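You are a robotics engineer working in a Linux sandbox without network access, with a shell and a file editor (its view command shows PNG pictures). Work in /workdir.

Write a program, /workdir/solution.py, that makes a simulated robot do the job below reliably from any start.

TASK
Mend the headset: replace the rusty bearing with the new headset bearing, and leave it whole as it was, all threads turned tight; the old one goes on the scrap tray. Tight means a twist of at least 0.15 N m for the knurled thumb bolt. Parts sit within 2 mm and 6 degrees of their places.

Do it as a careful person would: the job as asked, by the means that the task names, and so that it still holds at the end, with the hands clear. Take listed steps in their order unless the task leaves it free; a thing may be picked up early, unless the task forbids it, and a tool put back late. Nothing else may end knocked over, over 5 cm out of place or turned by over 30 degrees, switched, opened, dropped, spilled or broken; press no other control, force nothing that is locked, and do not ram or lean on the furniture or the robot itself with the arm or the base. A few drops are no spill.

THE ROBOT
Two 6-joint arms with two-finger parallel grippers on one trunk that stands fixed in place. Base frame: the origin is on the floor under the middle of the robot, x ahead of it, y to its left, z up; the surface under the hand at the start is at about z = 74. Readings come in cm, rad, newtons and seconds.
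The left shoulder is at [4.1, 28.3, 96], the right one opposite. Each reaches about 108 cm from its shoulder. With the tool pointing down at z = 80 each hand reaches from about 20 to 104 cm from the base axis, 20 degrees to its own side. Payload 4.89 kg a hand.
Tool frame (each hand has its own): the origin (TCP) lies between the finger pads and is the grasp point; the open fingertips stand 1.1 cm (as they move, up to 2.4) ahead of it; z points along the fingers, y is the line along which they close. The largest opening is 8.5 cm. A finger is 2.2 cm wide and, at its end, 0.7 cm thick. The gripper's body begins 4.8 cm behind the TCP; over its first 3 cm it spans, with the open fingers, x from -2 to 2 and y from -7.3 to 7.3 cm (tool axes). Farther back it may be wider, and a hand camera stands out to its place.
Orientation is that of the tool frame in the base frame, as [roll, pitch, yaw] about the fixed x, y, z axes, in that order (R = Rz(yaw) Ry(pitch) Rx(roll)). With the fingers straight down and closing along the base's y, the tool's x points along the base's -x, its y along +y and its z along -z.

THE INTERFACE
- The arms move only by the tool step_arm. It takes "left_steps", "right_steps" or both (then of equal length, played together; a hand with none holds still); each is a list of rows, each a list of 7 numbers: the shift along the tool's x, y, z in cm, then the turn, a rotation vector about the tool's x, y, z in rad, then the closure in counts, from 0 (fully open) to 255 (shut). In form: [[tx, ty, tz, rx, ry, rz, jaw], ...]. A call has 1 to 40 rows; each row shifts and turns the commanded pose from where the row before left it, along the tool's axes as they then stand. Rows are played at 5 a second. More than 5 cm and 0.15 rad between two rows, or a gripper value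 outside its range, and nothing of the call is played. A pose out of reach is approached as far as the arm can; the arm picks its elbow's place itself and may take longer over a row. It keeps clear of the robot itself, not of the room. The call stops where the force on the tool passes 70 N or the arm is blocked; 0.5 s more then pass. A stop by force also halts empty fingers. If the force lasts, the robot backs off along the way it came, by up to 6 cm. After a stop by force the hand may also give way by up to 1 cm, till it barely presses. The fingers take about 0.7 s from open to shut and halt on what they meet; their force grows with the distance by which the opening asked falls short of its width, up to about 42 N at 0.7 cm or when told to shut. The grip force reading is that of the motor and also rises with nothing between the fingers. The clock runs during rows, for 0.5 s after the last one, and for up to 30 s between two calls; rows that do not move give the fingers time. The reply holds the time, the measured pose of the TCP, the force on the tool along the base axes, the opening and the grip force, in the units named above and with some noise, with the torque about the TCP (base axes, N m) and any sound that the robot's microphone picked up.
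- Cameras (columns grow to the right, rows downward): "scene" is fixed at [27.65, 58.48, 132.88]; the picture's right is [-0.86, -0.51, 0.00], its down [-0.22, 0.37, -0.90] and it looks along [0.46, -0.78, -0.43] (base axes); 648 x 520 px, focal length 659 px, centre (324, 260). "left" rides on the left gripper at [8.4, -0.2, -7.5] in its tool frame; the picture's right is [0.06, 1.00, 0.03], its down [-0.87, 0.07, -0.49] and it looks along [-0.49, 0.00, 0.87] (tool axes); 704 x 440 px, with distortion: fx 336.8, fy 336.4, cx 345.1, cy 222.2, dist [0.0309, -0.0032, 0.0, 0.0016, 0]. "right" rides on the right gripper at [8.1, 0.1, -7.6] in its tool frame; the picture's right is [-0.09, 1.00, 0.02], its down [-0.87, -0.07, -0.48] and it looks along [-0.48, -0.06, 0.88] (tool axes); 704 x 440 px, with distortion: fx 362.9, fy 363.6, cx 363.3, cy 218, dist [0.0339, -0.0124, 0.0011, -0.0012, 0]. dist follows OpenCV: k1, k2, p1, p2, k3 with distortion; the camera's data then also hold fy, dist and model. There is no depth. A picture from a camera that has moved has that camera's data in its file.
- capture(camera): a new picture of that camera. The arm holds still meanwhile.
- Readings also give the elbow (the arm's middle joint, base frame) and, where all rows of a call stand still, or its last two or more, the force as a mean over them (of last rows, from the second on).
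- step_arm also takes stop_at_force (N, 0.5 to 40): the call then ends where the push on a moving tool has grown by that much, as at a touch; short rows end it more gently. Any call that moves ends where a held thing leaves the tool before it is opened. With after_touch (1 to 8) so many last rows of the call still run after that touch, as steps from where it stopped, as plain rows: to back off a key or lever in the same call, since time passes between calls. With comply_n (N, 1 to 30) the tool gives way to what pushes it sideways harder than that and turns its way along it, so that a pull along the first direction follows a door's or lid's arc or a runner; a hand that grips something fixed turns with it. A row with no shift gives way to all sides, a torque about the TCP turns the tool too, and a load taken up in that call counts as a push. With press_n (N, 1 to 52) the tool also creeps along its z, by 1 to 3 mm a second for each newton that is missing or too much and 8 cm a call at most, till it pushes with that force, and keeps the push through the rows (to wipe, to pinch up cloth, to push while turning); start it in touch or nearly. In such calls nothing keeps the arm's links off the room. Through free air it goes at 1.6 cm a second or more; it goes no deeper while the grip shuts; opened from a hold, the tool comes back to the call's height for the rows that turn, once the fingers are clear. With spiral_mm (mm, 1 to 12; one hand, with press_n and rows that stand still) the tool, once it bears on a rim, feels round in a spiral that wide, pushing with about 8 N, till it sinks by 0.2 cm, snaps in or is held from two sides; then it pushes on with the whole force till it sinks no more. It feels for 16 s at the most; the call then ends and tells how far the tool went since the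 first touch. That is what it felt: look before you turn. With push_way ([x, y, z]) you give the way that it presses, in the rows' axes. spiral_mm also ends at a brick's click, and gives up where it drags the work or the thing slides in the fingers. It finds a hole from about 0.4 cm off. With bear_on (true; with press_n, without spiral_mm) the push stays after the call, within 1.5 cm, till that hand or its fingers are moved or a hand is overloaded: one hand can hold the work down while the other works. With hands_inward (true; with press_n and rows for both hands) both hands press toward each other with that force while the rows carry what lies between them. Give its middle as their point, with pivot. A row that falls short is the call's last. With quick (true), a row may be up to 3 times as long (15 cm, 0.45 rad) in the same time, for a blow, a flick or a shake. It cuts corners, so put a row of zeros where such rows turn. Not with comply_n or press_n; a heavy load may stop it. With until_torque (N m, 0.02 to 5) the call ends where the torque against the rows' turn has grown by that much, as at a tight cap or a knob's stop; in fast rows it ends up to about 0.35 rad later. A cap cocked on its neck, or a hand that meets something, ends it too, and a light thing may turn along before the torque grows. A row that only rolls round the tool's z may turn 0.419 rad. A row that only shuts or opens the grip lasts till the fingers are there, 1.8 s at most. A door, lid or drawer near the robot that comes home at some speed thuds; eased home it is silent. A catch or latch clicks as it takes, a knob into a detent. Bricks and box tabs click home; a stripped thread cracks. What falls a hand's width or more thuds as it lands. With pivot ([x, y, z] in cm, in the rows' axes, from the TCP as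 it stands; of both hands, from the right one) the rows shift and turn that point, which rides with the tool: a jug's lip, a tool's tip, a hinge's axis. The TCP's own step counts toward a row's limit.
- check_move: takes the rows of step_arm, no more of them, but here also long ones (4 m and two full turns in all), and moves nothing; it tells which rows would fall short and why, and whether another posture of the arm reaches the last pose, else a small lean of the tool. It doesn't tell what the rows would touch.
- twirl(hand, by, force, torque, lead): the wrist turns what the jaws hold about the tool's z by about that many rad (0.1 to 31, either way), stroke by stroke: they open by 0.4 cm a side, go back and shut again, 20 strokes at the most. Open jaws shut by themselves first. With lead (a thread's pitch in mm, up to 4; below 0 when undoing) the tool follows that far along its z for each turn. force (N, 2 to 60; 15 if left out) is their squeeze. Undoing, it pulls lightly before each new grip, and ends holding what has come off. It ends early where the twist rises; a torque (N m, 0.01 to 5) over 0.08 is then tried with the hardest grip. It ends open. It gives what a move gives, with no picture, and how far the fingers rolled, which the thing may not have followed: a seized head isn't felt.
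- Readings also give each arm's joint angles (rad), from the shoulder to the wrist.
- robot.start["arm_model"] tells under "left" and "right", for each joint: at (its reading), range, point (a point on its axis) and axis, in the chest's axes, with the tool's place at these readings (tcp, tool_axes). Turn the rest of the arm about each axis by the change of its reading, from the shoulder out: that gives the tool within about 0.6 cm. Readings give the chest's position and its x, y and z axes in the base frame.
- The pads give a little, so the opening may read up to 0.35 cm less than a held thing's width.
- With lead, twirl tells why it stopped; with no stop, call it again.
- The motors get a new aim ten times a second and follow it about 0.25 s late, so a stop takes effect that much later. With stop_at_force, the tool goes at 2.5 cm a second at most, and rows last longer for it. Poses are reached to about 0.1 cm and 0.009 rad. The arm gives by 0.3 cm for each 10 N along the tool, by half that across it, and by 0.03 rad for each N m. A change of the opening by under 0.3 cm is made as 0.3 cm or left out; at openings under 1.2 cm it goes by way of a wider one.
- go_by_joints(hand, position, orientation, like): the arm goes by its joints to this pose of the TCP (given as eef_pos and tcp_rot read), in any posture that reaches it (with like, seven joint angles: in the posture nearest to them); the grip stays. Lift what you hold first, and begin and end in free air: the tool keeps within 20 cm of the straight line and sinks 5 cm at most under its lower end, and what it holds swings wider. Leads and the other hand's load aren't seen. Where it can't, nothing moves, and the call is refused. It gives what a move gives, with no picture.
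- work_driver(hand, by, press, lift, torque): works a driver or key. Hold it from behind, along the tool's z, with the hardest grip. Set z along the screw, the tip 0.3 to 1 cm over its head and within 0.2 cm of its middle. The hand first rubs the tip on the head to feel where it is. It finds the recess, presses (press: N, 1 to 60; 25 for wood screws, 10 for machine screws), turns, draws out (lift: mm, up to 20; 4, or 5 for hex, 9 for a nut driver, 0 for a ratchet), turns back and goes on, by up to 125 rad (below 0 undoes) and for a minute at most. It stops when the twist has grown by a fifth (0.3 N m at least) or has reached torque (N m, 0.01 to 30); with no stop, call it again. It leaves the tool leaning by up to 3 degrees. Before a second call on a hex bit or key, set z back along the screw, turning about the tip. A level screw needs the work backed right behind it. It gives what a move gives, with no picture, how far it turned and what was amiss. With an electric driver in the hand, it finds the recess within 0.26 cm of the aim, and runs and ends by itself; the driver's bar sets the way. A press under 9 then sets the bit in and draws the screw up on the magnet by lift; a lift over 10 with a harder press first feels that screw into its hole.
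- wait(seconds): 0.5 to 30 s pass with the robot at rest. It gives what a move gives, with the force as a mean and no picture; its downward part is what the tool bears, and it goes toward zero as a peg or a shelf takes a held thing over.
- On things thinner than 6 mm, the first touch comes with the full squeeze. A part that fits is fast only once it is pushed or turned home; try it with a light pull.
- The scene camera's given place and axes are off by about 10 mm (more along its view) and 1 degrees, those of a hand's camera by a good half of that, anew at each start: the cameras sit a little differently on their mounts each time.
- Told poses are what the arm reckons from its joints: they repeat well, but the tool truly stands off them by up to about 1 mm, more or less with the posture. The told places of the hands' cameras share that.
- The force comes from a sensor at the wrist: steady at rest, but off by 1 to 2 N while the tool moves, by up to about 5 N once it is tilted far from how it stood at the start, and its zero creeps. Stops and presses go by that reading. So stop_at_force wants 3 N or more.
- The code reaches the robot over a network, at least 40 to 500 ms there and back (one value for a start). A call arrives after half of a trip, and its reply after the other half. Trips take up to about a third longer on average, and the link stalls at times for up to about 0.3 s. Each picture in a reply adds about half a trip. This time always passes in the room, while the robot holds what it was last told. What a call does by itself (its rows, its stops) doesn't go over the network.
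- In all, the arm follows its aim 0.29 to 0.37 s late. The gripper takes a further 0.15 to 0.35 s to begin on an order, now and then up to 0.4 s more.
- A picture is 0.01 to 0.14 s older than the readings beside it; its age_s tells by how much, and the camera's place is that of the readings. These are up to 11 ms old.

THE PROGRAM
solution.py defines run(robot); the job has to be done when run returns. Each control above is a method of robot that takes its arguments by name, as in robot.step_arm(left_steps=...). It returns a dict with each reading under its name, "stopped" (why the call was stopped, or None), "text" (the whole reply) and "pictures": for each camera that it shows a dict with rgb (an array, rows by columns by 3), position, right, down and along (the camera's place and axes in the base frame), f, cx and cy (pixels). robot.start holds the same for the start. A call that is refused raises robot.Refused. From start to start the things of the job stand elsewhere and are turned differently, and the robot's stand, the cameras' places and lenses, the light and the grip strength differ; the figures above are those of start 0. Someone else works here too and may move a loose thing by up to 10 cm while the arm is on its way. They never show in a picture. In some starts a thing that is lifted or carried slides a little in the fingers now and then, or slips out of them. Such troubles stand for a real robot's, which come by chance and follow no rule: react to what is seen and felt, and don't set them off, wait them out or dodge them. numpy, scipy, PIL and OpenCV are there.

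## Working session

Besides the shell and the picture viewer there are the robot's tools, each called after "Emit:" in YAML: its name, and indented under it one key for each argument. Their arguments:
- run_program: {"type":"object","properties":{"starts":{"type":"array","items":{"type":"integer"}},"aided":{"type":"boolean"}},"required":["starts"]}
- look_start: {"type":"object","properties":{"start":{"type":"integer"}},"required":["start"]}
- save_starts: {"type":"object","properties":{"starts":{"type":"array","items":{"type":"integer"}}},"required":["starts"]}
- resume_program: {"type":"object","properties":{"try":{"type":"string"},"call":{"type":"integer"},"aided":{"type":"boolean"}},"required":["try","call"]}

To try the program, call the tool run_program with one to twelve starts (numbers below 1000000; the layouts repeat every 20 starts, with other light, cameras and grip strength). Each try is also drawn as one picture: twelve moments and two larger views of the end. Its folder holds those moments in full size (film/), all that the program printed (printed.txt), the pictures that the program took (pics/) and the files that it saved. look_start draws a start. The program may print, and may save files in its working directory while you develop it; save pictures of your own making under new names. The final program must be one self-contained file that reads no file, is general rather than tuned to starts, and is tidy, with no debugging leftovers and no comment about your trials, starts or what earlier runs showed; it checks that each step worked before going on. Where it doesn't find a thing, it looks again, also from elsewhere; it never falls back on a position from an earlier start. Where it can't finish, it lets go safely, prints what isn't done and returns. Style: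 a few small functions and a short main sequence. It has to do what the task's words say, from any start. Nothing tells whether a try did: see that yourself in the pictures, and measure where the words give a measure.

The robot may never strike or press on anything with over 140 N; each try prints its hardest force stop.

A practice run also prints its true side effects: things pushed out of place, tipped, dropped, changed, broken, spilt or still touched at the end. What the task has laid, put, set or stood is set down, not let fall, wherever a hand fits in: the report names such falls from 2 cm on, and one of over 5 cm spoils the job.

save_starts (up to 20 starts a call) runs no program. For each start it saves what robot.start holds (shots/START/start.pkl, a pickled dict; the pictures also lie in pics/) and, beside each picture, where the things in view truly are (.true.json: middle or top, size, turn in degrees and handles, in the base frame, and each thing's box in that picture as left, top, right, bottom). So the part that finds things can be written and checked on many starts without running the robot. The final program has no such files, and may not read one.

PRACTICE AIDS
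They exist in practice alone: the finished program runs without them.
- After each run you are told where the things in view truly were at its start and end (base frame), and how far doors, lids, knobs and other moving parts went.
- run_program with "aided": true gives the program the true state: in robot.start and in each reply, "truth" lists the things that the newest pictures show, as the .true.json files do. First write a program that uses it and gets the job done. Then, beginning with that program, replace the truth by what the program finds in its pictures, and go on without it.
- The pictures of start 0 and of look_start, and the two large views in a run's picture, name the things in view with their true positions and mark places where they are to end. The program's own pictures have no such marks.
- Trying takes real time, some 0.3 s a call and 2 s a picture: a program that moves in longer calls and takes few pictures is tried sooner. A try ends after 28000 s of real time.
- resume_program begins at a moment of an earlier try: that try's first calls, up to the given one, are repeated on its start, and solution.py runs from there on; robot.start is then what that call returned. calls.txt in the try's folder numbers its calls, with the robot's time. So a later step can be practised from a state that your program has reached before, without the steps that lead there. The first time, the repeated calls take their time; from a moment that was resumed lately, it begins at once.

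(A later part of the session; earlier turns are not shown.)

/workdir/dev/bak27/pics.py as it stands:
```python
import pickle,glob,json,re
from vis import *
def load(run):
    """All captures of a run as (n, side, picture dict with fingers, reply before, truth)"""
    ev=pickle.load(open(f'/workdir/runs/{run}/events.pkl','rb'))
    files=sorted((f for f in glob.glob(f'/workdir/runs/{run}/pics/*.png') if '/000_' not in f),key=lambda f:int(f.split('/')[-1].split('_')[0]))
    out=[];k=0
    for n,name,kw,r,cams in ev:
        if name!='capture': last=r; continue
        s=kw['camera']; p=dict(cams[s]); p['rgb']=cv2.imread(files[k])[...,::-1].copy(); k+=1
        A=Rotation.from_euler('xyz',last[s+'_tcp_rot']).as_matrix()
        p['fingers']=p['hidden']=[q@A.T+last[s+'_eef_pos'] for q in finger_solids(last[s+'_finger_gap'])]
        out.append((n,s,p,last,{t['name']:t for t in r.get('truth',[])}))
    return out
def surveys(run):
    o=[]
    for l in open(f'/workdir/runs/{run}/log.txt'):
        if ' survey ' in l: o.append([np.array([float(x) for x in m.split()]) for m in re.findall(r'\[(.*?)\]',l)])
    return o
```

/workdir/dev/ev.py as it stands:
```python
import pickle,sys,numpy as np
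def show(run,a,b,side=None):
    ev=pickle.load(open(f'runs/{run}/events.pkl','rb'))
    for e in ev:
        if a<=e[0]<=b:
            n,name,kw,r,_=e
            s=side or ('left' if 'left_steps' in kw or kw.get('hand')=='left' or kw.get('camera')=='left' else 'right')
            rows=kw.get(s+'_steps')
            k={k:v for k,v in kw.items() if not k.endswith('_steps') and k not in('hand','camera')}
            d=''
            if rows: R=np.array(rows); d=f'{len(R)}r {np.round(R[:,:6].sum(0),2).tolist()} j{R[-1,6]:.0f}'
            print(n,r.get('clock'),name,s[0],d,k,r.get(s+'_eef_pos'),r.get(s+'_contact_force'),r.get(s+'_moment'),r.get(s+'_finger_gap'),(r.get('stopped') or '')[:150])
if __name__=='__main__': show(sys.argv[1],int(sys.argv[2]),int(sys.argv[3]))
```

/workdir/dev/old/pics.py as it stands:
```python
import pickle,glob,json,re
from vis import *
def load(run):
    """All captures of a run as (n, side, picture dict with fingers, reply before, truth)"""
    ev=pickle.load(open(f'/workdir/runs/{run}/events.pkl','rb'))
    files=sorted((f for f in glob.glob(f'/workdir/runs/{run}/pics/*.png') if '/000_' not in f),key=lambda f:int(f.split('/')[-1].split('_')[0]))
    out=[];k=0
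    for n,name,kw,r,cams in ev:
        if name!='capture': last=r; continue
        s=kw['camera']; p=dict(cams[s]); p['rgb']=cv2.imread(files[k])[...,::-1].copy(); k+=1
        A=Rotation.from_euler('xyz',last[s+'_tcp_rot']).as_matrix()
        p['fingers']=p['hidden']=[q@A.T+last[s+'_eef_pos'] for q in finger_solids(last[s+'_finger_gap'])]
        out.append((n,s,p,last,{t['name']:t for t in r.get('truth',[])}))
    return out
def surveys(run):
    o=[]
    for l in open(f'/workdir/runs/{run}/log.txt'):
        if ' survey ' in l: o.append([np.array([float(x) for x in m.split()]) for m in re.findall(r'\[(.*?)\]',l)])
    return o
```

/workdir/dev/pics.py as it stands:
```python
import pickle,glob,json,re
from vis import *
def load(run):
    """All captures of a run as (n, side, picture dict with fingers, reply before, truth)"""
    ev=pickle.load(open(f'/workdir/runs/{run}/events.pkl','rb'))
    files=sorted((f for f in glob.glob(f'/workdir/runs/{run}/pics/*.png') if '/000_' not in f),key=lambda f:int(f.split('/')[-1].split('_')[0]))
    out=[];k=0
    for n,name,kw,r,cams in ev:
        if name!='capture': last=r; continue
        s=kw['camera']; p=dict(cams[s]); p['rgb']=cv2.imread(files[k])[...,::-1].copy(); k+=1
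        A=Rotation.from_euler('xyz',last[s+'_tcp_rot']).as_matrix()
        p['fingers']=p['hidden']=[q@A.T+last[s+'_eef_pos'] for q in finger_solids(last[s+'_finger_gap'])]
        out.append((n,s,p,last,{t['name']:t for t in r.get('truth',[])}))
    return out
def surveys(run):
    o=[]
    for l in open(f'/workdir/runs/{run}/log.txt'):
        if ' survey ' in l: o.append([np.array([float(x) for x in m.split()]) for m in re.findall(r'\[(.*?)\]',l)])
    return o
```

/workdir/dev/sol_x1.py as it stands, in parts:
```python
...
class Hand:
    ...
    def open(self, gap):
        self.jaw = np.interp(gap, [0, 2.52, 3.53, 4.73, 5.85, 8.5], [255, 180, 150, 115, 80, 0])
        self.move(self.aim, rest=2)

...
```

```bash
cd /workdir && sed -n 1,32p runs/029_start181/log.txt | cut -c1-250; python3 dev/ev.py 029_start181 108 124 | cut -c1-250; ls runs/029_start181 runs/029_start181/pics | head -50
```

```text
16 balance [0.97 1.03 1.  ]
16 survey [-0.52 -0.84 -0.41 -0.23  0.84  0.25] [ 52.8  -23.35  75.37 -77.34] 0.75
16 board [ 50.89 -25.11  75.37 -93.93] 1.00
20 see 2.50 bolt holder [ 57.82 -41.67  78.37 -77.34   1.  ] 
35 balance [0.95 1.01 1.04]
35 survey [-0.16 -0.13 -1.44 -0.52 -0.23  0.53] [ 52.82 -23.36  75.36 -77.4 ] 0.77
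42 twirl None -13.46 6 T[52.8,-23.3,95.6] y-27 t0
47 twirl None -12.57 5 T[52.8,-23.3,95.8] y-27 t0
52 twirl None -12.57 5 T[52.8,-23.3,95.9] y-29 t0
53 hold thumb bolt [-0.02 -0.01  5.23] 2.53
58 TROUBLE the thumb bolt slipped out of the hand T[61.6,-49.7,75.1] y58 t71
61 NEED the way down is not free
64 see 24 thumb bolt [ 46.69 -20.19  75.37 -77.34   0.49] [ 70.87 -10.21  74.17 -77.34   0.58] [ 81.4  -38.68  74.45 102.82  71.     0.7 ] [ 80.94 -38.62  75.42  92.6   90.     0.63] [ 75.07 -12.    78.17 -77.34 180.     0.64] T[61.6,-49.7,75.1] y58 
68 see 2.50 thumb bolt [ 82.18 -39.49  75.37 -77.34   0.29] [ 82.42 -38.66  74.17 -77.34   0.23] [ 87.87 -35.21  74.45 -72.19  71.     0.27] [ 87.66 -35.37  75.42 -71.37  90.     0.29] [ 85.2  -43.    78.17 -77.34 180.     0.1 ] T[61.6,-49.7,75.1] y5
73 see 2.50 thumb bolt [ 75.94 -13.79  75.37 -77.34   0.27] [ 80.74 -17.98  74.17 -77.34   0.  ] [  74.95  -10.82   74.45 -179.12   71.      0.46] [69.7  -6.47 75.42 54.65 90.    0.  ] [ 80.63 -16.41  78.17 -77.34 180.     0.  ] T[61.6,-49.7,75.1] y5
78 see 2.50 thumb bolt [ 82.48 -39.25  75.37 -77.34   0.27] [ 82.5  -38.64  74.17 -77.34   0.23] [  75.3   -34.22   74.45 -137.33   71.      0.  ] [  74.95  -33.47   75.42 -125.34   90.      0.  ] [ 81.06 -36.67  78.17 -77.34 180.     0.24] T[61.6,-4
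83 see 2.50 thumb bolt [ 68.05  -8.49  75.37 -77.34   0.23] [ 67.79  -7.54  74.17 -77.34   0.26] [  67.39   -9.62   75.65 -261.36   71.      0.31] [ 65.54  -3.89  76.62 -57.76  90.     0.25] [ 67.01  -6.35  79.37 -77.34 180.     0.47] T[61.6,-49.7,75
86 see 24 thumb bolt [ 60.   -27.86  75.37 -77.34   0.4 ] [ 57.96 -17.94  76.65 -77.34   0.35] [ 72.22 -11.25  74.45  91.91  71.     0.47] [  76.6    -8.89   75.42 -109.46   90.      0.5 ] [ 52.01 -33.89  79.37 -77.34 180.     0.51] T[61.6,-49.7,75.1
90 see 2.50 thumb bolt [ 49.65 -31.56  75.37 -77.34   0.15] [ 58.73 -40.91  75.37 -77.34   0.07] [  51.44  -30.51   75.65 -155.77   71.      0.24] [ 50.71 -38.32  76.62 -78.86  90.     0.07] [ 51.44 -39.24  79.37 -77.34 180.     0.11] T[61.6,-49.7,75
93 see 24 thumb bolt [ 58.69 -28.38  75.37 -77.34   0.43] [ 58.19 -28.63  76.65 -77.34   0.44] [  32.87   -7.71   74.45 -259.66   71.      0.55] [  33.22   -8.69   75.42 -256.25   90.      0.59] [ 71.35 -12.43  78.17 -77.34 180.     0.54] T[61.6,-49.
97 see 2.50 thumb bolt [ 30.91  -6.38  75.37 -77.34   0.  ] [ 30.51 -11.25  74.17 -77.34   0.15] [36.86 -7.71 75.65 86.9  71.    0.36] [34.15 -4.71 76.62 -3.26 90.    0.31] [ 29.9  -10.21  78.17 -77.34 180.     0.15] T[61.6,-49.7,75.1] y58 t71
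102 see 2.50 thumb bolt [ 30.46  -5.71  75.37 -77.34   0.  ] [ 37.91  -6.44  75.37 -77.34   0.17] [ 38.05 -13.69  74.45 -90.75  71.     0.  ] [ 37.41 -13.99  76.62 -94.55  90.     0.1 ] [ 29.59  -9.35  78.17 -77.34 180.     0.16] T[61.6,-49.7,75.1] y
107 see 2.50 thumb bolt [ 72.83 -11.18  75.37 -77.34   0.29] [ 67.53  -7.86  74.17 -77.34   0.  ] [  67.38   -9.92   75.65 -263.09   71.      0.29] [  67.73  -10.17   76.62 -254.33   90.      0.33] [ 67.04  -6.48  79.37 -77.34 180.     0.35] T[61.6,-
110 see 24 thumb bolt [ 37.6  -45.31  75.37 -77.34   0.42] [ 74.2  -14.85  74.17 -77.34   0.42] [ 59.83 -50.42  74.45  21.68  71.     0.63] [ 71.15 -10.13  75.42  80.26  90.     0.6 ] [ 75.09 -12.66  78.17 -77.34 180.     0.59] T[61.6,-49.7,75.1] y58
114 see 2.50 thumb bolt [ 60.77 -48.85  75.37 -77.34   0.  ] [ 63.04 -50.47  74.17 -77.34   0.29] [ 59.93 -50.6   74.45  23.73  71.     0.82] [ 59.99 -50.97  75.42  30.91  90.     0.58] [ 62.56 -49.67  78.17 -77.34 180.     0.54] T[61.6,-49.7,75.1] y
122 grip thumb bolt [-79.  29.] [-0.    0.03  0.82]
122 NEED the fingers do not get round the thumb bolt
122 TROUBLE the fingers do not get round the thumb bolt T[61.6,-49.7,75.1] y58 t71
127 see 2.50 thumb bolt [ 62.03 -51.66  75.37 -77.34   0.25] [ 62.99 -50.53  74.17 -77.34   0.31] [ 59.91 -50.64  74.45  23.78  71.     0.8 ] [ 59.97 -50.97  75.42  30.67  90.     0.63] [ 62.46 -49.71  78.17 -77.34 180.     0.59] T[61.6,-49.7,75.1] y
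135 grip thumb bolt [-79.  29.] [0.01 0.03 0.82]
135 NEED the fingers do not get round the thumb bolt
135 TROUBLE the fingers do not get round the thumb bolt T[61.6,-49.7,75.1] y58 t71
108 523.6 step_arm r 10r [-0.0, 0.01, -14.92, 0.0, 0.0, 0.0] j139 {} [71.34, -12.38, 100.8] [-0.3, -0.1, -0.9] [0.03, -0.06, 0.0] 3.88 
109 526.6 step_arm r 11r [24.17, 23.37, -3.52, 0.0, 0.0, -0.0] j139 {} [53.94, -41.17, 104.28] [-0.3, 0.7, -0.7] [-0.08, -0.05, -0.01] 3.88 
110 None capture r  {} None None None None 
111 None check_move r 2r [10.31, -3.73, 18.8, 0.0, 0.0, -0.0] j139 {} None None None None 
112 547.0 step_arm r 5r [10.36, -3.76, 3.45, 0.0, 0.0, -0.0] j139 {} [59.96, -50.44, 100.93] [-0.5, 0.1, -0.5] [-0.02, -0.08, -0.01] 3.88 
113 554.0 step_arm r 6r [-0.02, 0.06, 14.93, 0.0, 0.0, -0.0] j139 {'stop_at_force': 8} [59.89, -50.4, 85.97] [-0.2, -0.3, 0.3] [0.04, -0.04, -0.01] 3.88 
114 None capture r  {} None None None None 
115 560.1 step_arm r 3r [0.0, 0.0, 0.0, 0.0, 0.0, 0.0] j139 {} [59.89, -50.4, 85.97] [0.2, -0.1, -0.1] [0.01, 0.01, -0.01] 3.88 
116 None check_move r 2r [11.29, 3.19, 4.57, -0.28, -0.67, -1.89] j139 {} None None None None 
117 None check_move r 2r [-0.36, 4.56, 7.75, 0.25, -0.29, -1.85] j139 {} None None None None 
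118 None check_move r 2r [11.3, -2.17, 5.86, 0.35, -0.42, 1.35] j139 {} None None None None 
119 563.2 step_arm r 10r [0.0, 0.02, -14.9, 0.0, 0.0, 0.0] j139 {} [59.86, -50.42, 100.84] [-0.4, 0.5, -0.4] [-0.06, -0.08, -0.01] 3.88 
120 566.4 step_arm r 12r [-1.28, -1.54, 0.47, 0.35, -0.42, 1.35] j139 {} [61.98, -49.72, 100.94] [-0.5, 0.8, -0.6] [-0.03, -0.13, -0.04] 3.88 
121 574.9 step_arm r 7r [9.13, 0.03, 16.41, -0.0, 0.0, 0.0] j139 {'stop_at_force': 8} [61.99, -49.68, 82.12] [-0.3, 1.3, -0.4] [-0.1, -0.09, -0.06] 3.88 
122 577.8 step_arm r 10r [2.24, -0.01, 4.01, -0.0, 0.0, -0.0] j139 {'stop_at_force': 6} [61.98, -49.67, 77.95] [0.3, 1.2, 0.2] [-0.05, -0.07, -0.05] 3.88 stopped in row 10 (right hand): the force on the tool changed by as much as was asked; the comma
123 None check_move r 2r [-9.22, -0.05, -5.7, -0.35, 0.43, -1.35] j139 {} None None None None 
124 581.6 step_arm r 15r [-11.15, -0.0, -20.02, 0.0, 0.0, 0.0] j139 {} [62.05, -49.72, 100.77] [-0.2, 0.6, -0.4] [-0.03, -0.09, -0.02] 3.88 
runs/029_start181:
calls.txt
events.pkl
film
film.png
log.txt
pics
printed.txt
solution.py

runs/029_start181/pics:
000_left.json
000_left.png
000_right.json
000_right.png
000_scene.json
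000_scene.png
004_right.json
004_right.png
006_right.json
006_right.png
008_right.json
008_right.png
011_right.json
011_right.png
013_right.json
013_right.png
026_right.json
026_right.png
031_left.json
031_left.png
034_left.json
034_left.png
037_left.json
037_left.png
039_left.json
039_left.png
081_right.json
081_right.png
086_right.json
086_right.png
092_right.json
092_right.png
098_right.json
098_right.png
103_right.json
103_right.png
107_right.json
107_right.png
112_right.json
```

```bash
cd /workdir && sed -n '/^440 DROP/,$p' runs/029_start187/log.txt | head -24 | cut -c1-200; python3 dev/ev.py 029_start187 455 486 | cut -c1-330; echo; python3 dev/ev.py 029_start177 214 226 | cut -c1-300
```

```text
440 DROP thumb bolt 18.10 T[63.6,-29.8,78.1] y-65 t180
444 see 2.50 thumb bolt [ 67.55 -25.42  76.01 -63.96   0.  ] [ 64.71 -30.79  76.01 -63.96   0.5 ] [ 62.35 -32.84  76.29  66.73  71.     0.34] [ 63.54 -33.18  77.26  90.1   90.     0.39] [ 63.66 -29.93
452 grip thumb bolt [-60. -39.] [-0.05 -0.11  2.16]
452 NEED the fingers do not get round the thumb bolt
452 TROUBLE the fingers do not get round the thumb bolt T[63.6,-29.8,78.1] y-65 t180
457 see 2.50 thumb bolt [ 63.97 -31.17  76.01 -63.96   0.45] [ 63.97 -31.17  76.01 -63.96   0.45] [ 62.43 -26.96  76.29 -69.26  71.     0.37] [ 61.6  -32.41  77.26  51.91  90.     0.32] [ 63.61 -29.99
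467 grip thumb bolt [-75. -39.] [-0.02 -0.   -0.01]
468 hold thumb bolt [-0.99 -0.01  2.57] 2.52
476 down thumb bolt 0 [ 0.11 -0.09  0.  ] T[50.7,3.2,78.1] y-4 t180
479 NEED the right hand cannot rise
479 TROUBLE the right hand cannot rise T[50.7,3.2,78.1] y-4 t180
481 NEED the right hand cannot rise
482 NEED the right hand cannot rise
482 TROUBLE the right hand cannot rise T[50.7,3.2,78.1] y-4 t180
484 NEED the right hand cannot rise
485 NEED the right hand cannot rise
485 TROUBLE the right hand cannot rise T[50.7,3.2,78.1] y-4 t180
487 NEED the right hand cannot rise
488 NEED the right hand cannot rise
488 TROUBLE the right hand cannot rise T[50.7,3.2,78.1] y-4 t180
490 NEED the right hand cannot rise
491 NEED the right hand cannot rise
491 TROUBLE the right hand cannot rise T[50.7,3.2,78.1] y-4 t180
492 NEED the right hand cannot rise
455 1306.3 step_arm r 10r [0.63, 0.34, 0.28, 0.36, -0.62, -1.0] j139 {} [63.63, -29.84, 101.56] [0.5, 0.8, -0.1] [-0.15, 0.05, 0.02] 3.85 
456 1313.2 step_arm r 6r [0.03, 0.01, 14.93, -0.0, -0.0, -0.0] j139 {'stop_at_force': 8} [63.68, -29.9, 86.56] [0.0, 0.1, 0.4] [-0.05, -0.03, 0.02] 3.85 
457 None capture r  {} None None None None 
458 1318.9 step_arm r 3r [0.0, 0.0, 0.0, 0.0, 0.0, 0.0] j139 {} [63.68, -29.9, 86.57] [0.1, 0.0, 0.5] [-0.05, 0.0, 0.03] 3.85 
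459 None check_move r 2r [10.77, -0.22, 5.15, -0.38, -0.38, -1.53] j139 {} None None None None 
460 None check_move r 2r [10.68, -0.21, 5.15, -0.44, -0.34, -1.79] j139 {} None None None None 
461 None check_move r 2r [-14.52, -0.7, 2.83, -0.45, 0.58, 1.26] j139 {} None None None None 
462 1321.7 step_arm r 10r [0.03, 0.02, -14.93, 0.0, 0.0, 0.0] j139 {} [63.67, -29.92, 101.51] [0.0, 0.5, 0.0] [-0.1, -0.03, 0.02] 3.85 
463 1324.8 step_arm r 12r [-0.47, -0.47, -0.22, -0.45, 0.58, 1.26] j139 {} [64.29, -29.45, 101.42] [-0.6, 1.2, 0.0] [-0.13, -0.1, 0.18] 3.85 
464 1332.8 step_arm r 6r [-11.23, 0.03, 13.84, 0.0, -0.0, -0.0] j139 {'stop_at_force': 8} [64.26, -29.36, 83.67] [-0.4, 1.2, 0.4] [-0.12, -0.1, 0.16] 3.85 
465 1335.5 step_arm r 10r [-2.88, -0.02, 3.6, 0.0, 0.0, -0.0] j139 {'stop_at_force': 6} [64.25, -29.33, 79.04] [-0.4, 1.0, 0.3] [-0.1, -0.11, 0.16] 3.85 
466 1336.4 step_arm r 1r [-0.1, -0.04, 0.17, 0.0, 0.0, -0.0] j139 {'stop_at_force': 6} [64.23, -29.33, 78.83] [-0.7, 0.8, 0.2] [-0.09, -0.13, 0.15] 3.85 
467 1337.3 step_arm r 1r [-0.1, -0.04, 0.16, 0.0, 0.0, -0.0] j139 {'stop_at_force': 6} [64.23, -29.43, 78.63] [-0.6, 1.2, 0.1] [-0.1, -0.14, 0.17] 3.85 
468 1339.2 step_arm r 3r [0.0, 0.0, 0.0, 0.0, 0.0, 0.0] j255 {} [64.24, -29.42, 78.63] [-0.5, 1.2, 0.5] [-0.12, -0.12, 0.18] 2.52 
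469 1341.0 step_arm r 6r [0.94, 0.0, -1.17, 0.0, 0.0, 0.0] j255 {'stop_at_force': 22} [64.21, -29.44, 80.13] [-1.1, 1.5, -0.8] [-0.2, -0.15, 0.2] 2.52 
470 None check_move r 2r [-10.05, 34.34, -6.12, 0.82, 0.0, -1.01] j255 {} None None None None 
471 None check_move r 2r [-10.2, 34.25, -6.25, 0.66, 0.0, -0.81] j255 {} None None None None 
472 1344.6 step_arm r 14r [13.19, 0.02, -16.34, 0.0, 0.0, 0.0] j255 {} [64.27, -29.44, 101.16] [-0.3, 1.4, 0.0] [-0.14, -0.1, 0.17] 2.52 
473 1347.7 step_arm r 12r [-19.43, 24.0, -15.65, 0.66, 0.0, -0.81] j255 {} [50.61, 4.16, 101.09] [-0.5, 1.4, -0.8] [-0.13, -0.05, 0.01] 2.52 
474 1356.2 step_arm r 7r [-11.9, 0.07, 14.78, 0.0, 0.0, -0.0] j255 {'stop_at_force': 8} [50.58, 4.0, 82.16] [-0.4, 1.0, -0.9] [-0.13, -0.06, 0.03] 2.52 
475 1358.2 step_arm r 7r [-1.9, -0.0, 2.35, 0.0, 0.0, 0.0] j255 {'stop_at_force': 8} [50.61, 4.0, 79.1] [0.3, 1.1, -0.6] [-0.1, 0.02, -0.06] 2.52 
476 1360.6 step_arm r 17r [-0.93, -0.0, 1.16, 0.0, 0.0, 0.0] j255 {'stop_at_force': 4} [50.59, 3.98, 78.63] [0.0, 1.0, 0.2] [-0.12, -0.04, -0.01] 2.52 stopped in row 9 (right hand): the force on the tool changed by as much as was asked; the commanded pose now lies on the row's line, as far along as t
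477 1362.3 step_arm r 3r [0.0, 0.0, 0.0, 0.0, 0.0, 0.0] j150 {} [50.59, 3.98, 78.63] [0.0, 1.2, -0.4] [-0.14, -0.03, -0.03] 3.56 
478 1363.4 step_arm r 2r [0.0, -0.0, -3.0, 0.0, 0.0, 0.0] j150 {} [50.21, 5.78, 80.97] [0.1, 1.0, -0.7] [-0.15, -0.04, -0.02] 3.56 
479 1365.6 step_arm r 13r [12.91, 0.01, -15.98, 0.0, 0.0, 0.0] j150 {} [50.18, 5.84, 92.51] [0.1, 1.5, -0.5] [-0.19, -0.02, -0.05] 3.56 
480 None check_move r 2r [7.71, 0.04, 10.06, 0.09, -0.67, -0.26] j150 {} None None None None 
481 1366.7 step_arm r 6r [5.65, 0.01, -7.0, 0.0, 0.0, 0.0] j150 {} [50.19, 5.84, 92.49] [0.0, 1.6, -0.5] [-0.19, -0.02, -0.05] 3.56 
482 1367.6 step_arm r 6r [5.67, 0.01, -7.01, 0.0, 0.0, 0.0] j150 {} [50.19, 5.84, 92.5] [0.1, 1.5, -0.6] [-0.2, -0.02, -0.05] 3.56 
483 None check_move r 2r [7.72, 0.05, 10.06, 0.09, -0.68, -0.26] j150 {} None None None None 
484 1368.5 step_arm r 6r [5.67, 0.01, -7.01, 0.0, 0.0, 0.0] j150 {} [50.19, 5.84, 92.5] [-0.1, 1.4, -0.5] [-0.18, -0.04, -0.04] 3.56 
485 1369.4 step_arm r 6r [5.67, 0.01, -7.01, 0.0, 0.0, 0.0] j150 {} [50.19, 5.84, 92.5] [0.0, 1.3, -0.7] [-0.18, -0.03, -0.04] 3.56 
486 None check_move r 2r [7.72, 0.05, 10.06, 0.09, -0.68, -0.26] j150 {} None None None None 

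214 700.7 step_arm r 1r [0.0, -0.02, 0.21, 0.0, 0.0, 0.0] j139 {'stop_at_force': 6} [60.18, -26.72, 81.83] [0.1, -0.8, 0.5] [0.11, 0.03, 0.02] 3.84 
215 701.6 step_arm r 1r [0.03, 0.02, 0.2, 0.0, 0.0, 0.0] j139 {'stop_at_force': 6} [60.18, -26.82, 81.58] [-0.3, -0.8, 0.7] [0.13, -0.03, 0.02] 3.84 
216 703.4 step_arm r 3r [0.0, 0.0, 0.0, 0.0, 0.0, 0.0] j255 {} [60.2, -26.84, 81.68] [-0.3, -0.7, 0.9] [0.1, -0.02, 0.0] 2.51 
217 705.4 step_arm r 6r [0.0, -0.01, -1.5, 0.0, 0.0, 0.0] j255 {'stop_at_force': 22} [60.19, -26.82, 83.1] [-0.3, -0.4, -0.8] [0.05, -0.05, -0.01] 2.51 
218 707.2 step_arm r 14r [0.04, -0.19, -21.0, 0.0, 0.0, 0.0] j255 {} [60.18, -26.79, 91.86] [-0.3, -0.9, -0.1] [0.13, -0.04, 0.01] 0.0 stopped in row 6 (right hand): the held thing left the tool; the commanded pose is now the measured one
219 709.2 step_arm r 3r [0.0, 0.0, 0.0, 0.0, 0.0, 0.0] j139 {} [60.18, -26.78, 91.85] [-0.2, -0.5, -0.2] [0.07, -0.02, 0.0] 3.88 
220 710.6 step_arm l 3r [0.0, 0.0, 0.0, 0.0, 0.0, 0.0] j75 {} [42.01, 30.02, 112.05] [-0.1, 0.4, -0.9] [-0.05, -0.04, -0.03] 6.08 
221 711.8 step_arm l 2r [0.01, -0.01, 0.04, -0.0, -0.01, -0.0] j75 {} [42.01, 30.02, 112.05] [-0.3, 0.4, -1.0] [-0.05, -0.06, -0.03] 6.08 
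222 713.5 step_arm r 3r [0.0, 0.0, 0.0, 0.0, 0.0, 0.0] j75 {} [60.18, -26.77, 91.85] [-0.1, -0.7, -0.2] [0.1, -0.01, 0.0] 6.01 
223 715.7 step_arm r 7r [0.02, -0.11, -9.67, 0.0, 0.0, 0.0] j75 {} [60.14, -26.76, 101.52] [0.1, -0.4, -0.6] [0.04, 0.02, 0.01] 6.01 
224 719.4 step_arm r 15r [23.64, 3.63, -10.57, -0.01, 0.01, 1.9] j75 {} [42.03, -47.98, 112.0] [0.5, -0.8, -0.2] [0.11, 0.07, 0.0] 6.01 
```

```bash
cd /workdir && sed -n '/^287 DROP/,/OUTCOME/p' runs/029_start200/log.txt | cut -c1-300; echo; sed -n '/^374 DROP/,/OUTCOME/p' runs/029_start188/log.txt | grep -v "ledge" | cut -c1-300 | head -50
```

```text
287 DROP thumb bolt 12.56 T[54.0,-37.9,76.9] y86 t0
291 see 2.50 thumb bolt [  54.06  -37.78   74.34 -105.06    0.96] T[54.0,-37.9,76.9] y86 t0
296 grip thumb bolt [ 0. -0.] [ 0.01 -0.03 -0.02]
297 hold thumb bolt [ 0.07 -0.06  5.01] 3.60
298 TROUBLE the thumb bolt was not gripped T[54.0,-37.9,76.9] y86 t0
303 see 2.50 thumb bolt [  54.06  -37.79   74.34 -105.06    0.98] T[54.0,-37.9,76.9] y86 t0
308 grip thumb bolt [ 0. -0.] [ 0.04 -0.04  0.01]
309 hold thumb bolt [ 0.01 -0.07  5.  ] 3.68
310 TROUBLE the thumb bolt was not gripped T[54.0,-37.9,76.9] y86 t0
315 see 2.50 thumb bolt [  54.03  -37.78   74.34 -105.06    0.92] T[54.0,-37.9,76.9] y86 t0
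320 grip thumb bolt [ 0. -0.] [-0.02  0.06  0.  ]
321 hold thumb bolt [ 0.05 -0.02  5.03] 3.68
322 TROUBLE the thumb bolt was not gripped T[54.0,-37.9,76.9] y86 t0
327 see 2.50 thumb bolt [  54.07  -37.78   74.34 -105.06    0.96] T[54.0,-37.9,76.9] y86 t0
332 grip thumb bolt [ 0. -0.] [-0.    0.    0.01]
333 hold thumb bolt [-0.01 -0.04  5.02] 3.68
334 TROUBLE the thumb bolt was not gripped T[54.0,-37.9,76.9] y85 t0
339 see 2.50 thumb bolt [  54.04  -37.76   74.34 -105.06    0.94] T[54.0,-37.9,76.9] y85 t0
344 grip thumb bolt [ 0. -0.] [-0.04 -0.02  0.  ]
345 hold thumb bolt [-0.04 -0.01  5.03] 3.64
346 TROUBLE the thumb bolt was not gripped T[54.0,-37.9,76.9] y85 t0
351 see 2.50 thumb bolt [  54.02  -37.79   74.34 -105.06    0.96] T[54.0,-37.9,76.9] y85 t0
356 grip thumb bolt [ 0. -0.] [0.02 0.08 0.02]
357 hold thumb bolt [ 0.1  -0.    5.04] 3.60
358 TROUBLE the thumb bolt was not gripped T[54.0,-37.9,76.9] y85 t0
361 OUTCOME dropped thumb bolt FAILED the thumb bolt was not gripped [  53.97  -37.92   74.94 -105.06] T[54.0,-37.9,76.9] y85 t0

374 DROP thumb bolt 6.01 T[77.8,-16.1,74.4] y-65 t92
378 see 2.50 thumb bolt [ 64.15 -17.67  74.18 -97.24   0.  ] [ 70.51 -22.55  74.18 -97.24   0.1 ] [ 64.43 -20.29  73.26 -85.45  71.     0.  ] [ 73.59 -18.71  74.23  31.27  90.     0.45] [ 64.8  -22.79  78.18 -97.24 180.     0.06] T[77.8,-16.1,74.4] y-65 t92
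381 see 24 thumb bolt [ 74.74 -17.07  74.18 -97.24   0.5 ] [ 74.74 -17.07  74.18 -97.24   0.5 ] [  87.74    8.38   73.26 -206.08   71.      0.65] [  93.25    8.52   74.23 -260.02   90.      0.6 ] [ 76.22 -16.94  76.98 -97.24 180.     0.49] T[77.8,-16.1,74.4] y-65 t92
409 see 2.50 thumb bolt [ 85.86   9.09  74.18 -97.24   0.29] [ 91.61   8.97  72.98 -97.24   0.56] [ 90.44  12.03  73.26 -19.09  71.     0.56] [  89.76   13.73   74.23 -196.77   90.      0.59] [ 93.01  11.72  76.98 -97.24 180.     0.35] T[77.8,-16.1,74.4] y-65 t92
461 see 2.50 thumb bolt [ 95.56   9.05  74.18 -97.24   0.  ] [ 91.74   7.74  72.98 -97.24   0.35] [ 88.2    6.21  73.26 -46.68  71.     0.56] [  89.2     5.28   74.23 -182.97   90.      0.53] [ 92.64   8.32  76.98 -97.24 180.     0.59] T[77.8,-16.1,74.4] y-65 t92
464 see 24 thumb bolt [ 65.92 -11.26  74.18 -97.24   0.4 ] [ 66.04 -11.22  75.46 -97.24   0.38] [  93.92    9.62   73.26 -258.8    71.      0.53] [91.48  8.9  74.23 67.76 90.    0.49] [ 57.2    0.99  79.46 -97.24 180.     0.54] T[77.8,-16.1,74.4] y-65 t92
468 see 2.50 thumb bolt [ 57.93   2.88  74.18 -97.24   0.  ] [ 61.74  -1.55  75.46 -97.24   0.27] [57.77 -4.12 75.74 55.51 71.    0.25] [  59.16   -2.43   76.71 -128.88   90.      0.24] [ 58.72  -3.36  79.46 -97.24 180.     0.37] T[77.8,-16.1,74.4] y-65 t92
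520 see 2.50 thumb bolt [ 95.6    7.62  74.18 -97.24   0.  ] [ 91.95   7.97  72.98 -97.24   0.38] [  94.75   13.3    73.26 -127.37   71.      0.53] [  93.26    7.36   74.23 -264.54   90.      0.57] [ 92.79   8.63  76.98 -97.24 180.     0.53] T[77.8,-16.1,74.4] y-65 t92
523 see 24 thumb bolt [ 73.83 -17.09  74.18 -97.24   0.4 ] [ 82.57 -15.15  72.98 -97.24   0.42] [  92.1     8.25   73.26 -268.15   71.      0.52] [  79.41  -15.28   74.23 -149.83   90.      0.61] [ 75.   -17.28  78.18 -97.24 180.     0.45] T[77.8,-16.1,74.4] y-65 t92
527 see 2.50 thumb bolt [ 81.88 -15.8   74.18 -97.24   0.27] [ 76.59 -18.05  72.98 -97.24   0.35] [  78.73  -15.2    73.26 -142.58   71.      0.62] [  76.    -20.15   74.23 -276.27   90.      0.45] [ 76.4  -17.07  76.98 -97.24 180.     0.43] T[77.8,-16.1,74.4] y-65 t92
579 see 2.50 thumb bolt [ 94.51  10.67  74.18 -97.24   0.  ] [ 91.43   7.61  72.98 -97.24   0.35] [  94.88   13.12   73.26 -129.67   71.      0.51] [  89.43   13.26   74.23 -203.22   90.      0.45] [ 92.51   8.18  76.98 -97.24 180.     0.52] T[77.8,-16.1,74.4] y-65 t92
582 see 24 thumb bolt [ 74.88 -18.51  74.18 -97.24   0.71] [ 74.88 -18.51  74.18 -97.24   0.71] [  79.06  -15.28   73.26 -146.01   71.      0.76] [  79.38  -15.1    74.23 -146.98   90.      0.74] [ 76.57 -17.03  76.98 -97.24 180.     0.48] T[77.8,-16.1,74.4] y-65 t92
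586 see 2.50 thumb bolt [ 75.67 -19.13  74.18 -97.24   0.35] [ 75.95 -18.46  72.98 -97.24   0.4 ] [  78.88  -15.02   73.26 -141.11   71.      0.47] [  79.39  -15.12   74.23 -148.02   90.      0.49] [ 76.17 -17.38  76.98 -97.24 180.     0.39] T[77.8,-16.1,74.4] y-65 t92
591 see 2.50 thumb bolt [ 77.7  -12.87  74.18 -97.24   0.  ] [ 76.5  -18.03  72.98 -97.24   0.33] [  78.73  -15.08   73.26 -141.59   71.      0.54] [  79.47  -15.1    74.23 -149.6    90.      0.5 ] [ 76.39 -17.02  76.98 -97.24 180.     0.49] T[77.8,-16.1,74.4] y-65 t92
596 see 2.50 thumb bolt [ 81.88 -15.77  74.18 -97.24   0.27] [ 76.55 -18.01  72.98 -97.24   0.33] [  78.76  -15.17   73.26 -145.76   71.      0.58] [  79.47  -15.1    74.23 -149.21   90.      0.55] [ 76.39 -17.03  76.98 -97.24 180.     0.54] T[77.8,-16.1,74.4] y-65 t92
601 see 2.50 thumb bolt [ 75.69 -19.14  74.18 -97.24   0.35] [ 76.   -18.48  72.98 -97.24   0.42] [  78.88  -15.05   73.26 -140.89   71.      0.53] [  79.41  -15.13   74.23 -147.93   90.      0.51] [ 76.22 -17.41  76.98 -97.24 180.     0.38] T[77.8,-16.1,74.4] y-65 t92
604 see 24 thumb bolt [ 56.06   1.11  74.18 -97.24   0.35] [ 66.31  -0.59  75.46 -97.24   0.33] [  94.14    9.46   73.26 -269.09   71.      0.59] [  93.24    8.67   74.23 -257.78   90.      0.64] [ 90.2    5.81  76.98 -97.24 180.     0.47] T[77.8,-16.1,74.4] y-65 t92
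655 see 2.50 thumb bolt [ 95.44   9.2   74.18 -97.24   0.  ] [ 91.63   7.6   72.98 -97.24   0.38] [ 87.57   6.25  73.26 -41.69  71.     0.56] [  89.68    5.13   74.23 -182.14   90.      0.46] [ 92.47   8.43  76.98 -97.24 180.     0.57] T[77.8,-16.1,74.4] y-65 t92
707 see 2.50 thumb bolt [ 95.61   8.2   74.18 -97.24   0.  ] [ 91.48   8.11  72.98 -97.24   0.25] [  94.79   13.29   73.26 -127.63   71.      0.59] [  93.12    7.35   74.23 -263.     90.      0.48] [ 92.5    8.64  76.98 -97.24 180.     0.57] T[77.8,-16.1,74.4] y-65 t92
710 see 24 thumb bolt [ 82.43 -15.36  74.18 -97.24   0.54] [ 83.01 -14.27  72.98 -97.24   0.56] [  78.84  -14.92   73.26 -138.28   71.      0.73] [  76.1   -20.4    74.23 -276.45   90.      0.57] [ 54.66 -12.07  78.18 -97.24 180.     0.38] T[77.8,-16.1,74.4] y-65 t92
714 see 2.50 thumb bolt [ 77.79 -12.61  74.18 -97.24   0.  ] [ 76.49 -17.98  72.98 -97.24   0.42] [  78.76  -15.14   73.26 -142.39   71.      0.53] [  79.47  -15.09   74.23 -149.14   90.      0.51] [ 76.46 -16.96  76.98 -97.24 180.     0.51] T[77.8,-16.1,74.4] y-65 t92
718 NEED the way down is not free
723 see 2.50 thumb bolt [ 75.98 -19.57  74.18 -97.24   0.29] [ 76.12 -18.65  72.98 -97.24   0.38] [  78.81  -14.94   73.26 -138.69   71.      0.51] [  79.47  -15.1    74.23 -148.93   90.      0.71] [ 76.28 -17.56  76.98 -97.24 180.     0.4 ] T[77.8,-16.1,74.4] y-65 t92
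729 grip thumb bolt [-52.  18.] [ 0.09 -0.09  0.68]
729 NEED the fingers do not get round the thumb bolt
729 TROUBLE the fingers do not get round the thumb bolt T[77.8,-16.1,74.4] y-65 t92
734 see 2.50 thumb bolt [ 78.   -12.69  74.18 -97.24   0.  ] [ 77.49 -17.54  72.98 -97.24   0.27] [  79.47  -14.69   73.26 -140.36   71.      0.61] [  79.5   -15.09   74.23 -149.17   90.      0.71] [ 76.42 -17.03  76.98 -97.24 180.     0.51] T[77.8,-16.1,74.4] y-65 t92
740 grip thumb bolt [-52.  18.] [-0.04  0.03  0.68]
740 NEED the fingers do not get round the thumb bolt
740 TROUBLE the fingers do not get round the thumb bolt T[77.8,-16.1,74.4] y-65 t92
745 see 2.50 thumb bolt [ 77.92 -13.31  74.18 -97.24   0.  ] [ 76.56 -18.04  72.98 -97.24   0.4 ] [  79.44  -14.68   73.26 -139.9    71.      0.6 ] [  79.47  -15.09   74.23 -149.29   90.      0.67] [ 76.41 -17.05  76.98 -97.24 180.     0.44] T[77.8,-16.1,74.4] y-65 t92
751 grip thumb bolt [-52.  18.] [-0.02  0.07  0.68]
751 NEED the fingers do not get round the thumb bolt
751 TROUBLE the fingers do not get round the thumb bolt T[77.8,-16.1,74.4] y-65 t92
756 see 2.50 thumb bolt [ 78.21 -12.78  74.18 -97.24   0.  ] [ 82.91 -15.04  72.98 -97.24   0.35] [  79.44  -14.68   73.26 -141.81   71.      0.62] [  79.47  -15.07   74.23 -148.95   90.      0.67] [ 76.41 -17.01  76.98 -97.24 180.     0.49] T[77.8,-16.1,74.4] y-65 t92
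762 grip thumb bolt [-52.  18.] [ 0.07 -0.02  0.7 ]
762 NEED the fingers do not get round the thumb bolt
762 TROUBLE the fingers do not get round the thumb bolt T[77.8,-16.1,74.4] y-65 t92
767 see 2.50 thumb bolt [ 78.11 -12.65  74.18 -97.24   0.  ] [ 83.28 -14.85  72.98 -97.24   0.23] [  79.45  -14.67   73.26 -139.95   71.      0.67] [  79.48  -15.07   74.23 -149.05   90.      0.65] [ 76.41 -17.03  76.98 -97.24 180.     0.51] T[77.8,-16.1,74.4] y-65 t92
775 grip thumb bolt [-49.  29.] [ 0.09 -0.14  0.38]
776 hold thumb bolt [-2.42  0.07  4.93] 2.48
777 NEED the thumb bolt is not held straight
777 TROUBLE the thumb bolt is not held straight T[77.8,-16.1,75.3] y-63 t92
786 NEED the thumb bolt is cocked
786 TROUBLE the thumb bolt is cocked T[67.6,-17.5,79.2] y87 t22
792 NEED the thumb bolt is cocked
795 OUTCOME dropped thumb bolt FAILED the thumb bolt is cocked [ 67.52 -17.88  74.78 -97.24] T[60.6,-9.7,101.5] y91 t61
```

```bash
cd /workdir && python3 - <<'E'
import pickle
ev=pickle.load(open('runs/029_start187/events.pkl','rb'))
for e in ev:
    if e[0] in (479,480): print(e[3]['text'][-900:]); print('---')
E
sed -n '/^260 DROP/,/OUTCOME/p' runs/029_start193/log.txt | cut -c1-330 | head -8;  sed -n '/^302 DROP/,/OUTCOME/p' runs/029_start191/log.txt | cut -c1-330 | head -6; cat dev/edit.py; cat dev/t22.py
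```

```text
ck: 1365.6
left_eef_pos: [42.01, 29.96, 112.11]
left_tcp_rot: [-3.142, -0.003, -3.14]
left_contact_force: [0.2, 0.9, 0.6]
left_moment: [-0.13, 0.02, 0.0]
left_finger_gap: 3.85
left_grasp_force: 0.0
left_joint angles: [-0.038, -0.326, 0.0, 1.894, 1.566, 1.571, -0.035]
left_elbow: [-7.59, 40.81, 136.3]
right_eef_pos: [50.18, 5.84, 92.51]
right_tcp_rot: [3.14, -0.679, -1.382]
right_contact_force: [0.1, 1.5, -0.5]
right_moment: [-0.19, -0.02, -0.05]
right_finger_gap: 3.56
right_grasp_force: 0.1
right_joint angles: [0.81, 0.714, 0.0, 1.183, 1.457, 2.107, -0.827]
right_elbow: [24.69, -21.38, 128.11]
right hand out of reach, approached as far as the arm can: row 8 (row 8: the arm would meet the other arm; short by 1.1 cm and 0.0 rad)
right joints allow a turn about the tool's z of: [3.84, -2.094]
chest position: [-0.01, 0.0, 96.01]
chest axes: [[1.0, 0.0, 0.0], [0.0, 1.0, 0.0], [0.0, 0.0, 1.0]]
---
every row is in reach
---
260 DROP stem 28.72 T[60.6,-15.5,78.5] y-171 t17
264 see 2.50 stem [  62.68  -15.1    75.62 -175.16    0.31] [  62.68  -15.1    75.62 -175.16    0.31] [ 57.55 -13.54  77.62 -85.57  90.    90.     0.34] [ 56.87 -10.7   75.62 -79.56   4.48   0.43] [  62.92  -14.41   75.48 -173.97   16.1     0.38] T[60.6,-15.5,78.5] y-171 t17
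267 see 24 stem [  62.65  -14.94   75.62 -168.58    0.41] [86.23 -8.4  74.42  4.7   0.32] [  88.62  -16.29   76.42 -131.44   90.     90.      0.37] [  86.42  -21.33   75.62 -262.26  -11.2     0.47] [ 56.72 -15.55  75.52   4.88  29.45   0.42] T[60.6,-15.5,78.5] y-171 t17
269 see 24 stem [ 57.59 -15.51  75.62   6.07   0.57] [ 57.59 -15.51  75.62   6.07   0.57] [  62.81  -16.99   77.62 -263.8    90.     90.      0.49] [ 58.53 -15.33  76.77   5.65  -7.62   0.63] [ 58.1  -15.48  75.2    4.74  14.42   0.54] T[60.6,-15.5,78.5] y-171 t17
273 see 2.50 stem [  57.56  -15.5    75.62 -234.23    0.15] [ 61.1   -9.89  76.9  -79.56   0.4 ] [ 58.04 -13.33  77.62 -81.96  90.    90.     0.36] [  62.36  -15.05   75.99 -171.75   -6.74    0.41] [  62.98  -15.26   76.68 -178.82   12.34    0.34] T[60.6,-15.5,78.5] y-171 t17
278 see 2.50 stem [  55.45  -15.66   75.62 -227.62    0.19] [  62.74  -14.78   75.62 -171.17    0.38] [ 58.17 -13.27  77.62 -83.12  90.    90.     0.36] [ 61.33  -9.88  76.1  -80.13  -4.78   0.42] [ 61.6   -9.58  77.6  -74.93  16.85   0.34] T[60.6,-15.5,78.5] y-171 t17
283 see 2.50 stem [  57.58  -15.75   75.62 -250.04    0.21] [  62.72  -14.77   75.62 -171.6     0.42] [  63.35  -16.14   77.62 -252.92   90.     90.      0.32] [ 61.05  -9.93  76.63 -79.99  -1.65   0.48] [ 53.17 -15.17  75.65   4.48  18.2    0.32] T[60.6,-15.5,78.5] y-171 t17
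288 see 2.50 stem [  57.61  -15.61   75.62 -251.26    0.21] [  62.75  -14.79   75.62 -171.06    0.45] [ 58.18 -13.28  77.62 -83.19  90.    90.     0.35] [  62.9   -14.72   75.74 -171.6     3.7     0.46] [ 53.27 -15.46  75.93   7.23  20.64   0.36] T[60.6,-15.5,78.5] y-171 t17
302 DROP stem 15.63 T[60.6,-18.5,77.0] y-34 t106
306 see 2.50 stem [  62.55  -20.07   74.44 -214.18    0.3 ] [ 57.69 -16.61  74.44 106.32   0.31] [  59.85  -15.93   76.44 -126.31   90.     90.      0.31] [  62.24  -19.47   73.71 -211.92   -3.4     0.4 ] [  62.51  -19.6    75.54 -212.07   18.37    0.42] T[60.6,-18.5,77.0] y-34 t106
309 see 24 stem [  63.04  -19.24   74.44 -205.94    0.42] [  63.04  -19.24   74.44 -205.94    0.42] [ 61.03 -21.44  76.44  50.12  90.    90.     0.34] [ 59.49 -17.32  75.47 -36.16 -11.5    0.43] [  63.04  -19.23   75.14 -205.86   15.81    0.41] T[60.6,-18.5,77.0] y-34 t106
311 see 24 stem [ 59.19 -16.8   74.44 -40.06   0.37] [ 59.19 -16.8   74.44 -40.06   0.37] [  59.88  -15.83   76.44 -126.23   90.     90.      0.43] [ 59.77 -17.04  75.27 -36.43  -8.11   0.47] [  62.56  -19.31   74.19 -203.88    1.93    0.39] T[60.6,-18.5,77.0] y-34 t106
313 see 24 stem [  63.04  -19.74   74.44 -209.66    0.41] [  63.04  -19.74   74.44 -209.66    0.41] [  59.71  -15.77   76.44 -123.46   90.     90.      0.41] [  63.38  -20.69   74.44 -215.32  -31.9     0.5 ] [ 58.49 -16.45  73.94 -40.54  28.5    0.49] T[60.6,-18.5,77.0] y-34 t106
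315 see 24 stem [ 58.39 -17.42  74.44 -23.99   0.37] [ 58.39 -17.42  74.44 -23.99   0.37] [  59.82  -15.7    76.44 -126.62   90.     90.      0.41] [  62.57  -20.51   75.32 -218.74   -4.75    0.42] [ 89.87 -28.64  72.74 106.65  33.42   0.51] T[60.6,-18.5,77.0] y-34 t106
def sub(f,a,b):
    s=open(f).read(); assert s.count(a)==1,(f,a,s.count(a)); open(f,'w').write(s.replace(a,b))
def between(f,a,b,new):
    s=open(f).read(); i=s.index(a); j=s.index(b,i); open(f,'w').write(s[:i]+new+s[j:])
H,S,V,M,J=['/workdir/dev/'+f for f in('p0_head.py','p1_shapes.py','p2_vision.py','p3_hand.py','p4_job.py')]
import sys,glob,re; sys.path.insert(0,'/workdir'); sys.dont_write_bytecode=True
import solution as s, numpy as np, time, cv2
from pics import load,surveys,draw
from t12 import mk,state
from multiprocessing import Pool
v=lambda l:[np.array([float(x) for x in m.split()]) for m in re.findall(r'(?<!T)\[(.*?)\]',l)]
def one(a):
    run,n,guess,reach=a; L=open(f'/workdir/runs/{run}/log.txt').read().split('\n'); fix,stand=surveys(run)[0]
    h=mk(stand,v([l for l in L if re.match(r'\d+ board',l)][-1])[0]); state(h,s.BAR_STEM); s._events.append((0,0,0,{})); p={n:p for n,_,p,_,_ in load(run)}[n]
    h.look=lambda hid: s.View({**p,'hidden':p['hidden']+list(hid)},fix); t=time.time()
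    r=s.recognise(h,s.STEM,np.r_[guess,stand[2:]],reach,.3); print(run,n,re.sub(' +',' ',s._lines[-1]),round(time.time()-t),flush=True)
    return draw(s.View(p,fix),[(s.STEM,r[0])],crop=260,k=2)
ims=Pool(2).map(one,[('028_start164',184,(45,-8),2.5),('028_start164',191,(45,-8),2.5),('028_start164',212,(45,-7),2.5),('028_start190',212,(64.7,-2.5),2.5),('028_start190',222,(64.7,-2.5),2.5),('028_start190',225,(60,-12),24)])
cv2.imwrite('../tmp/a.png',np.vstack([np.hstack(ims[:3]),np.hstack(ims[3:])]))
```

```bash
cd /workdir && python3 - <<'E'
import pickle,glob
for i in range(20):
    s=pickle.load(open(f'shots/{i}/start.pkl','rb'))
    print(i, [round(x) for x in s['pictures']['scene']['position']], [round(x) for x in s['left_eef_pos']], [round(x) for x in s['left_elbow']])
E
ls runs/029_start187/film | head -20
```

```text
0 [28, 58, 133] [52, 22, 120] [5, 41, 139]
1 [8, -115, 182] [47, 1, 115] [12, 37, 138]
2 [23, 9, 169] [53, 17, 116] [8, 41, 138]
3 [-18, -134, 186] [46, 11, 119] [5, 42, 138]
4 [-13, 76, 135] [54, 16, 114] [9, 41, 138]
5 [33, 0, 179] [46, 12, 117] [5, 42, 138]
6 [5, -129, 199] [46, 11, 121] [6, 41, 138]
7 [-16, -133, 183] [46, 13, 119] [4, 42, 138]
8 [-3, 84, 117] [53, 19, 117] [7, 41, 138]
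9 [-3, -78, 170] [51, 23, 116] [4, 42, 138]
10 [44, 45, 161] [45, 14, 122] [4, 42, 138]
11 [33, -77, 146] [53, 19, 117] [7, 41, 138]
12 [24, -73, 152] [54, 15, 117] [10, 40, 138]
13 [-11, 75, 129] [53, 18, 115] [8, 41, 138]
14 [27, 44, 127] [47, 2, 118] [12, 38, 138]
15 [9, -62, 122] [52, 22, 121] [5, 41, 138]
16 [22, 37, 157] [51, 23, 122] [5, 41, 138]
17 [10, 23, 162] [54, 13, 116] [11, 40, 138]
18 [8, -83, 133] [45, 14, 119] [3, 42, 138]
19 [-45, -126, 176] [47, 7, 117] [9, 40, 138]
00_0s.png
01_26s.png
02_51s.png
03_78s.png
04_305s.png
05_378s.png
06_474s.png
07_589s.png
08_735s.png
09_933s.png
10_1161s.png
11_1379s.png
```

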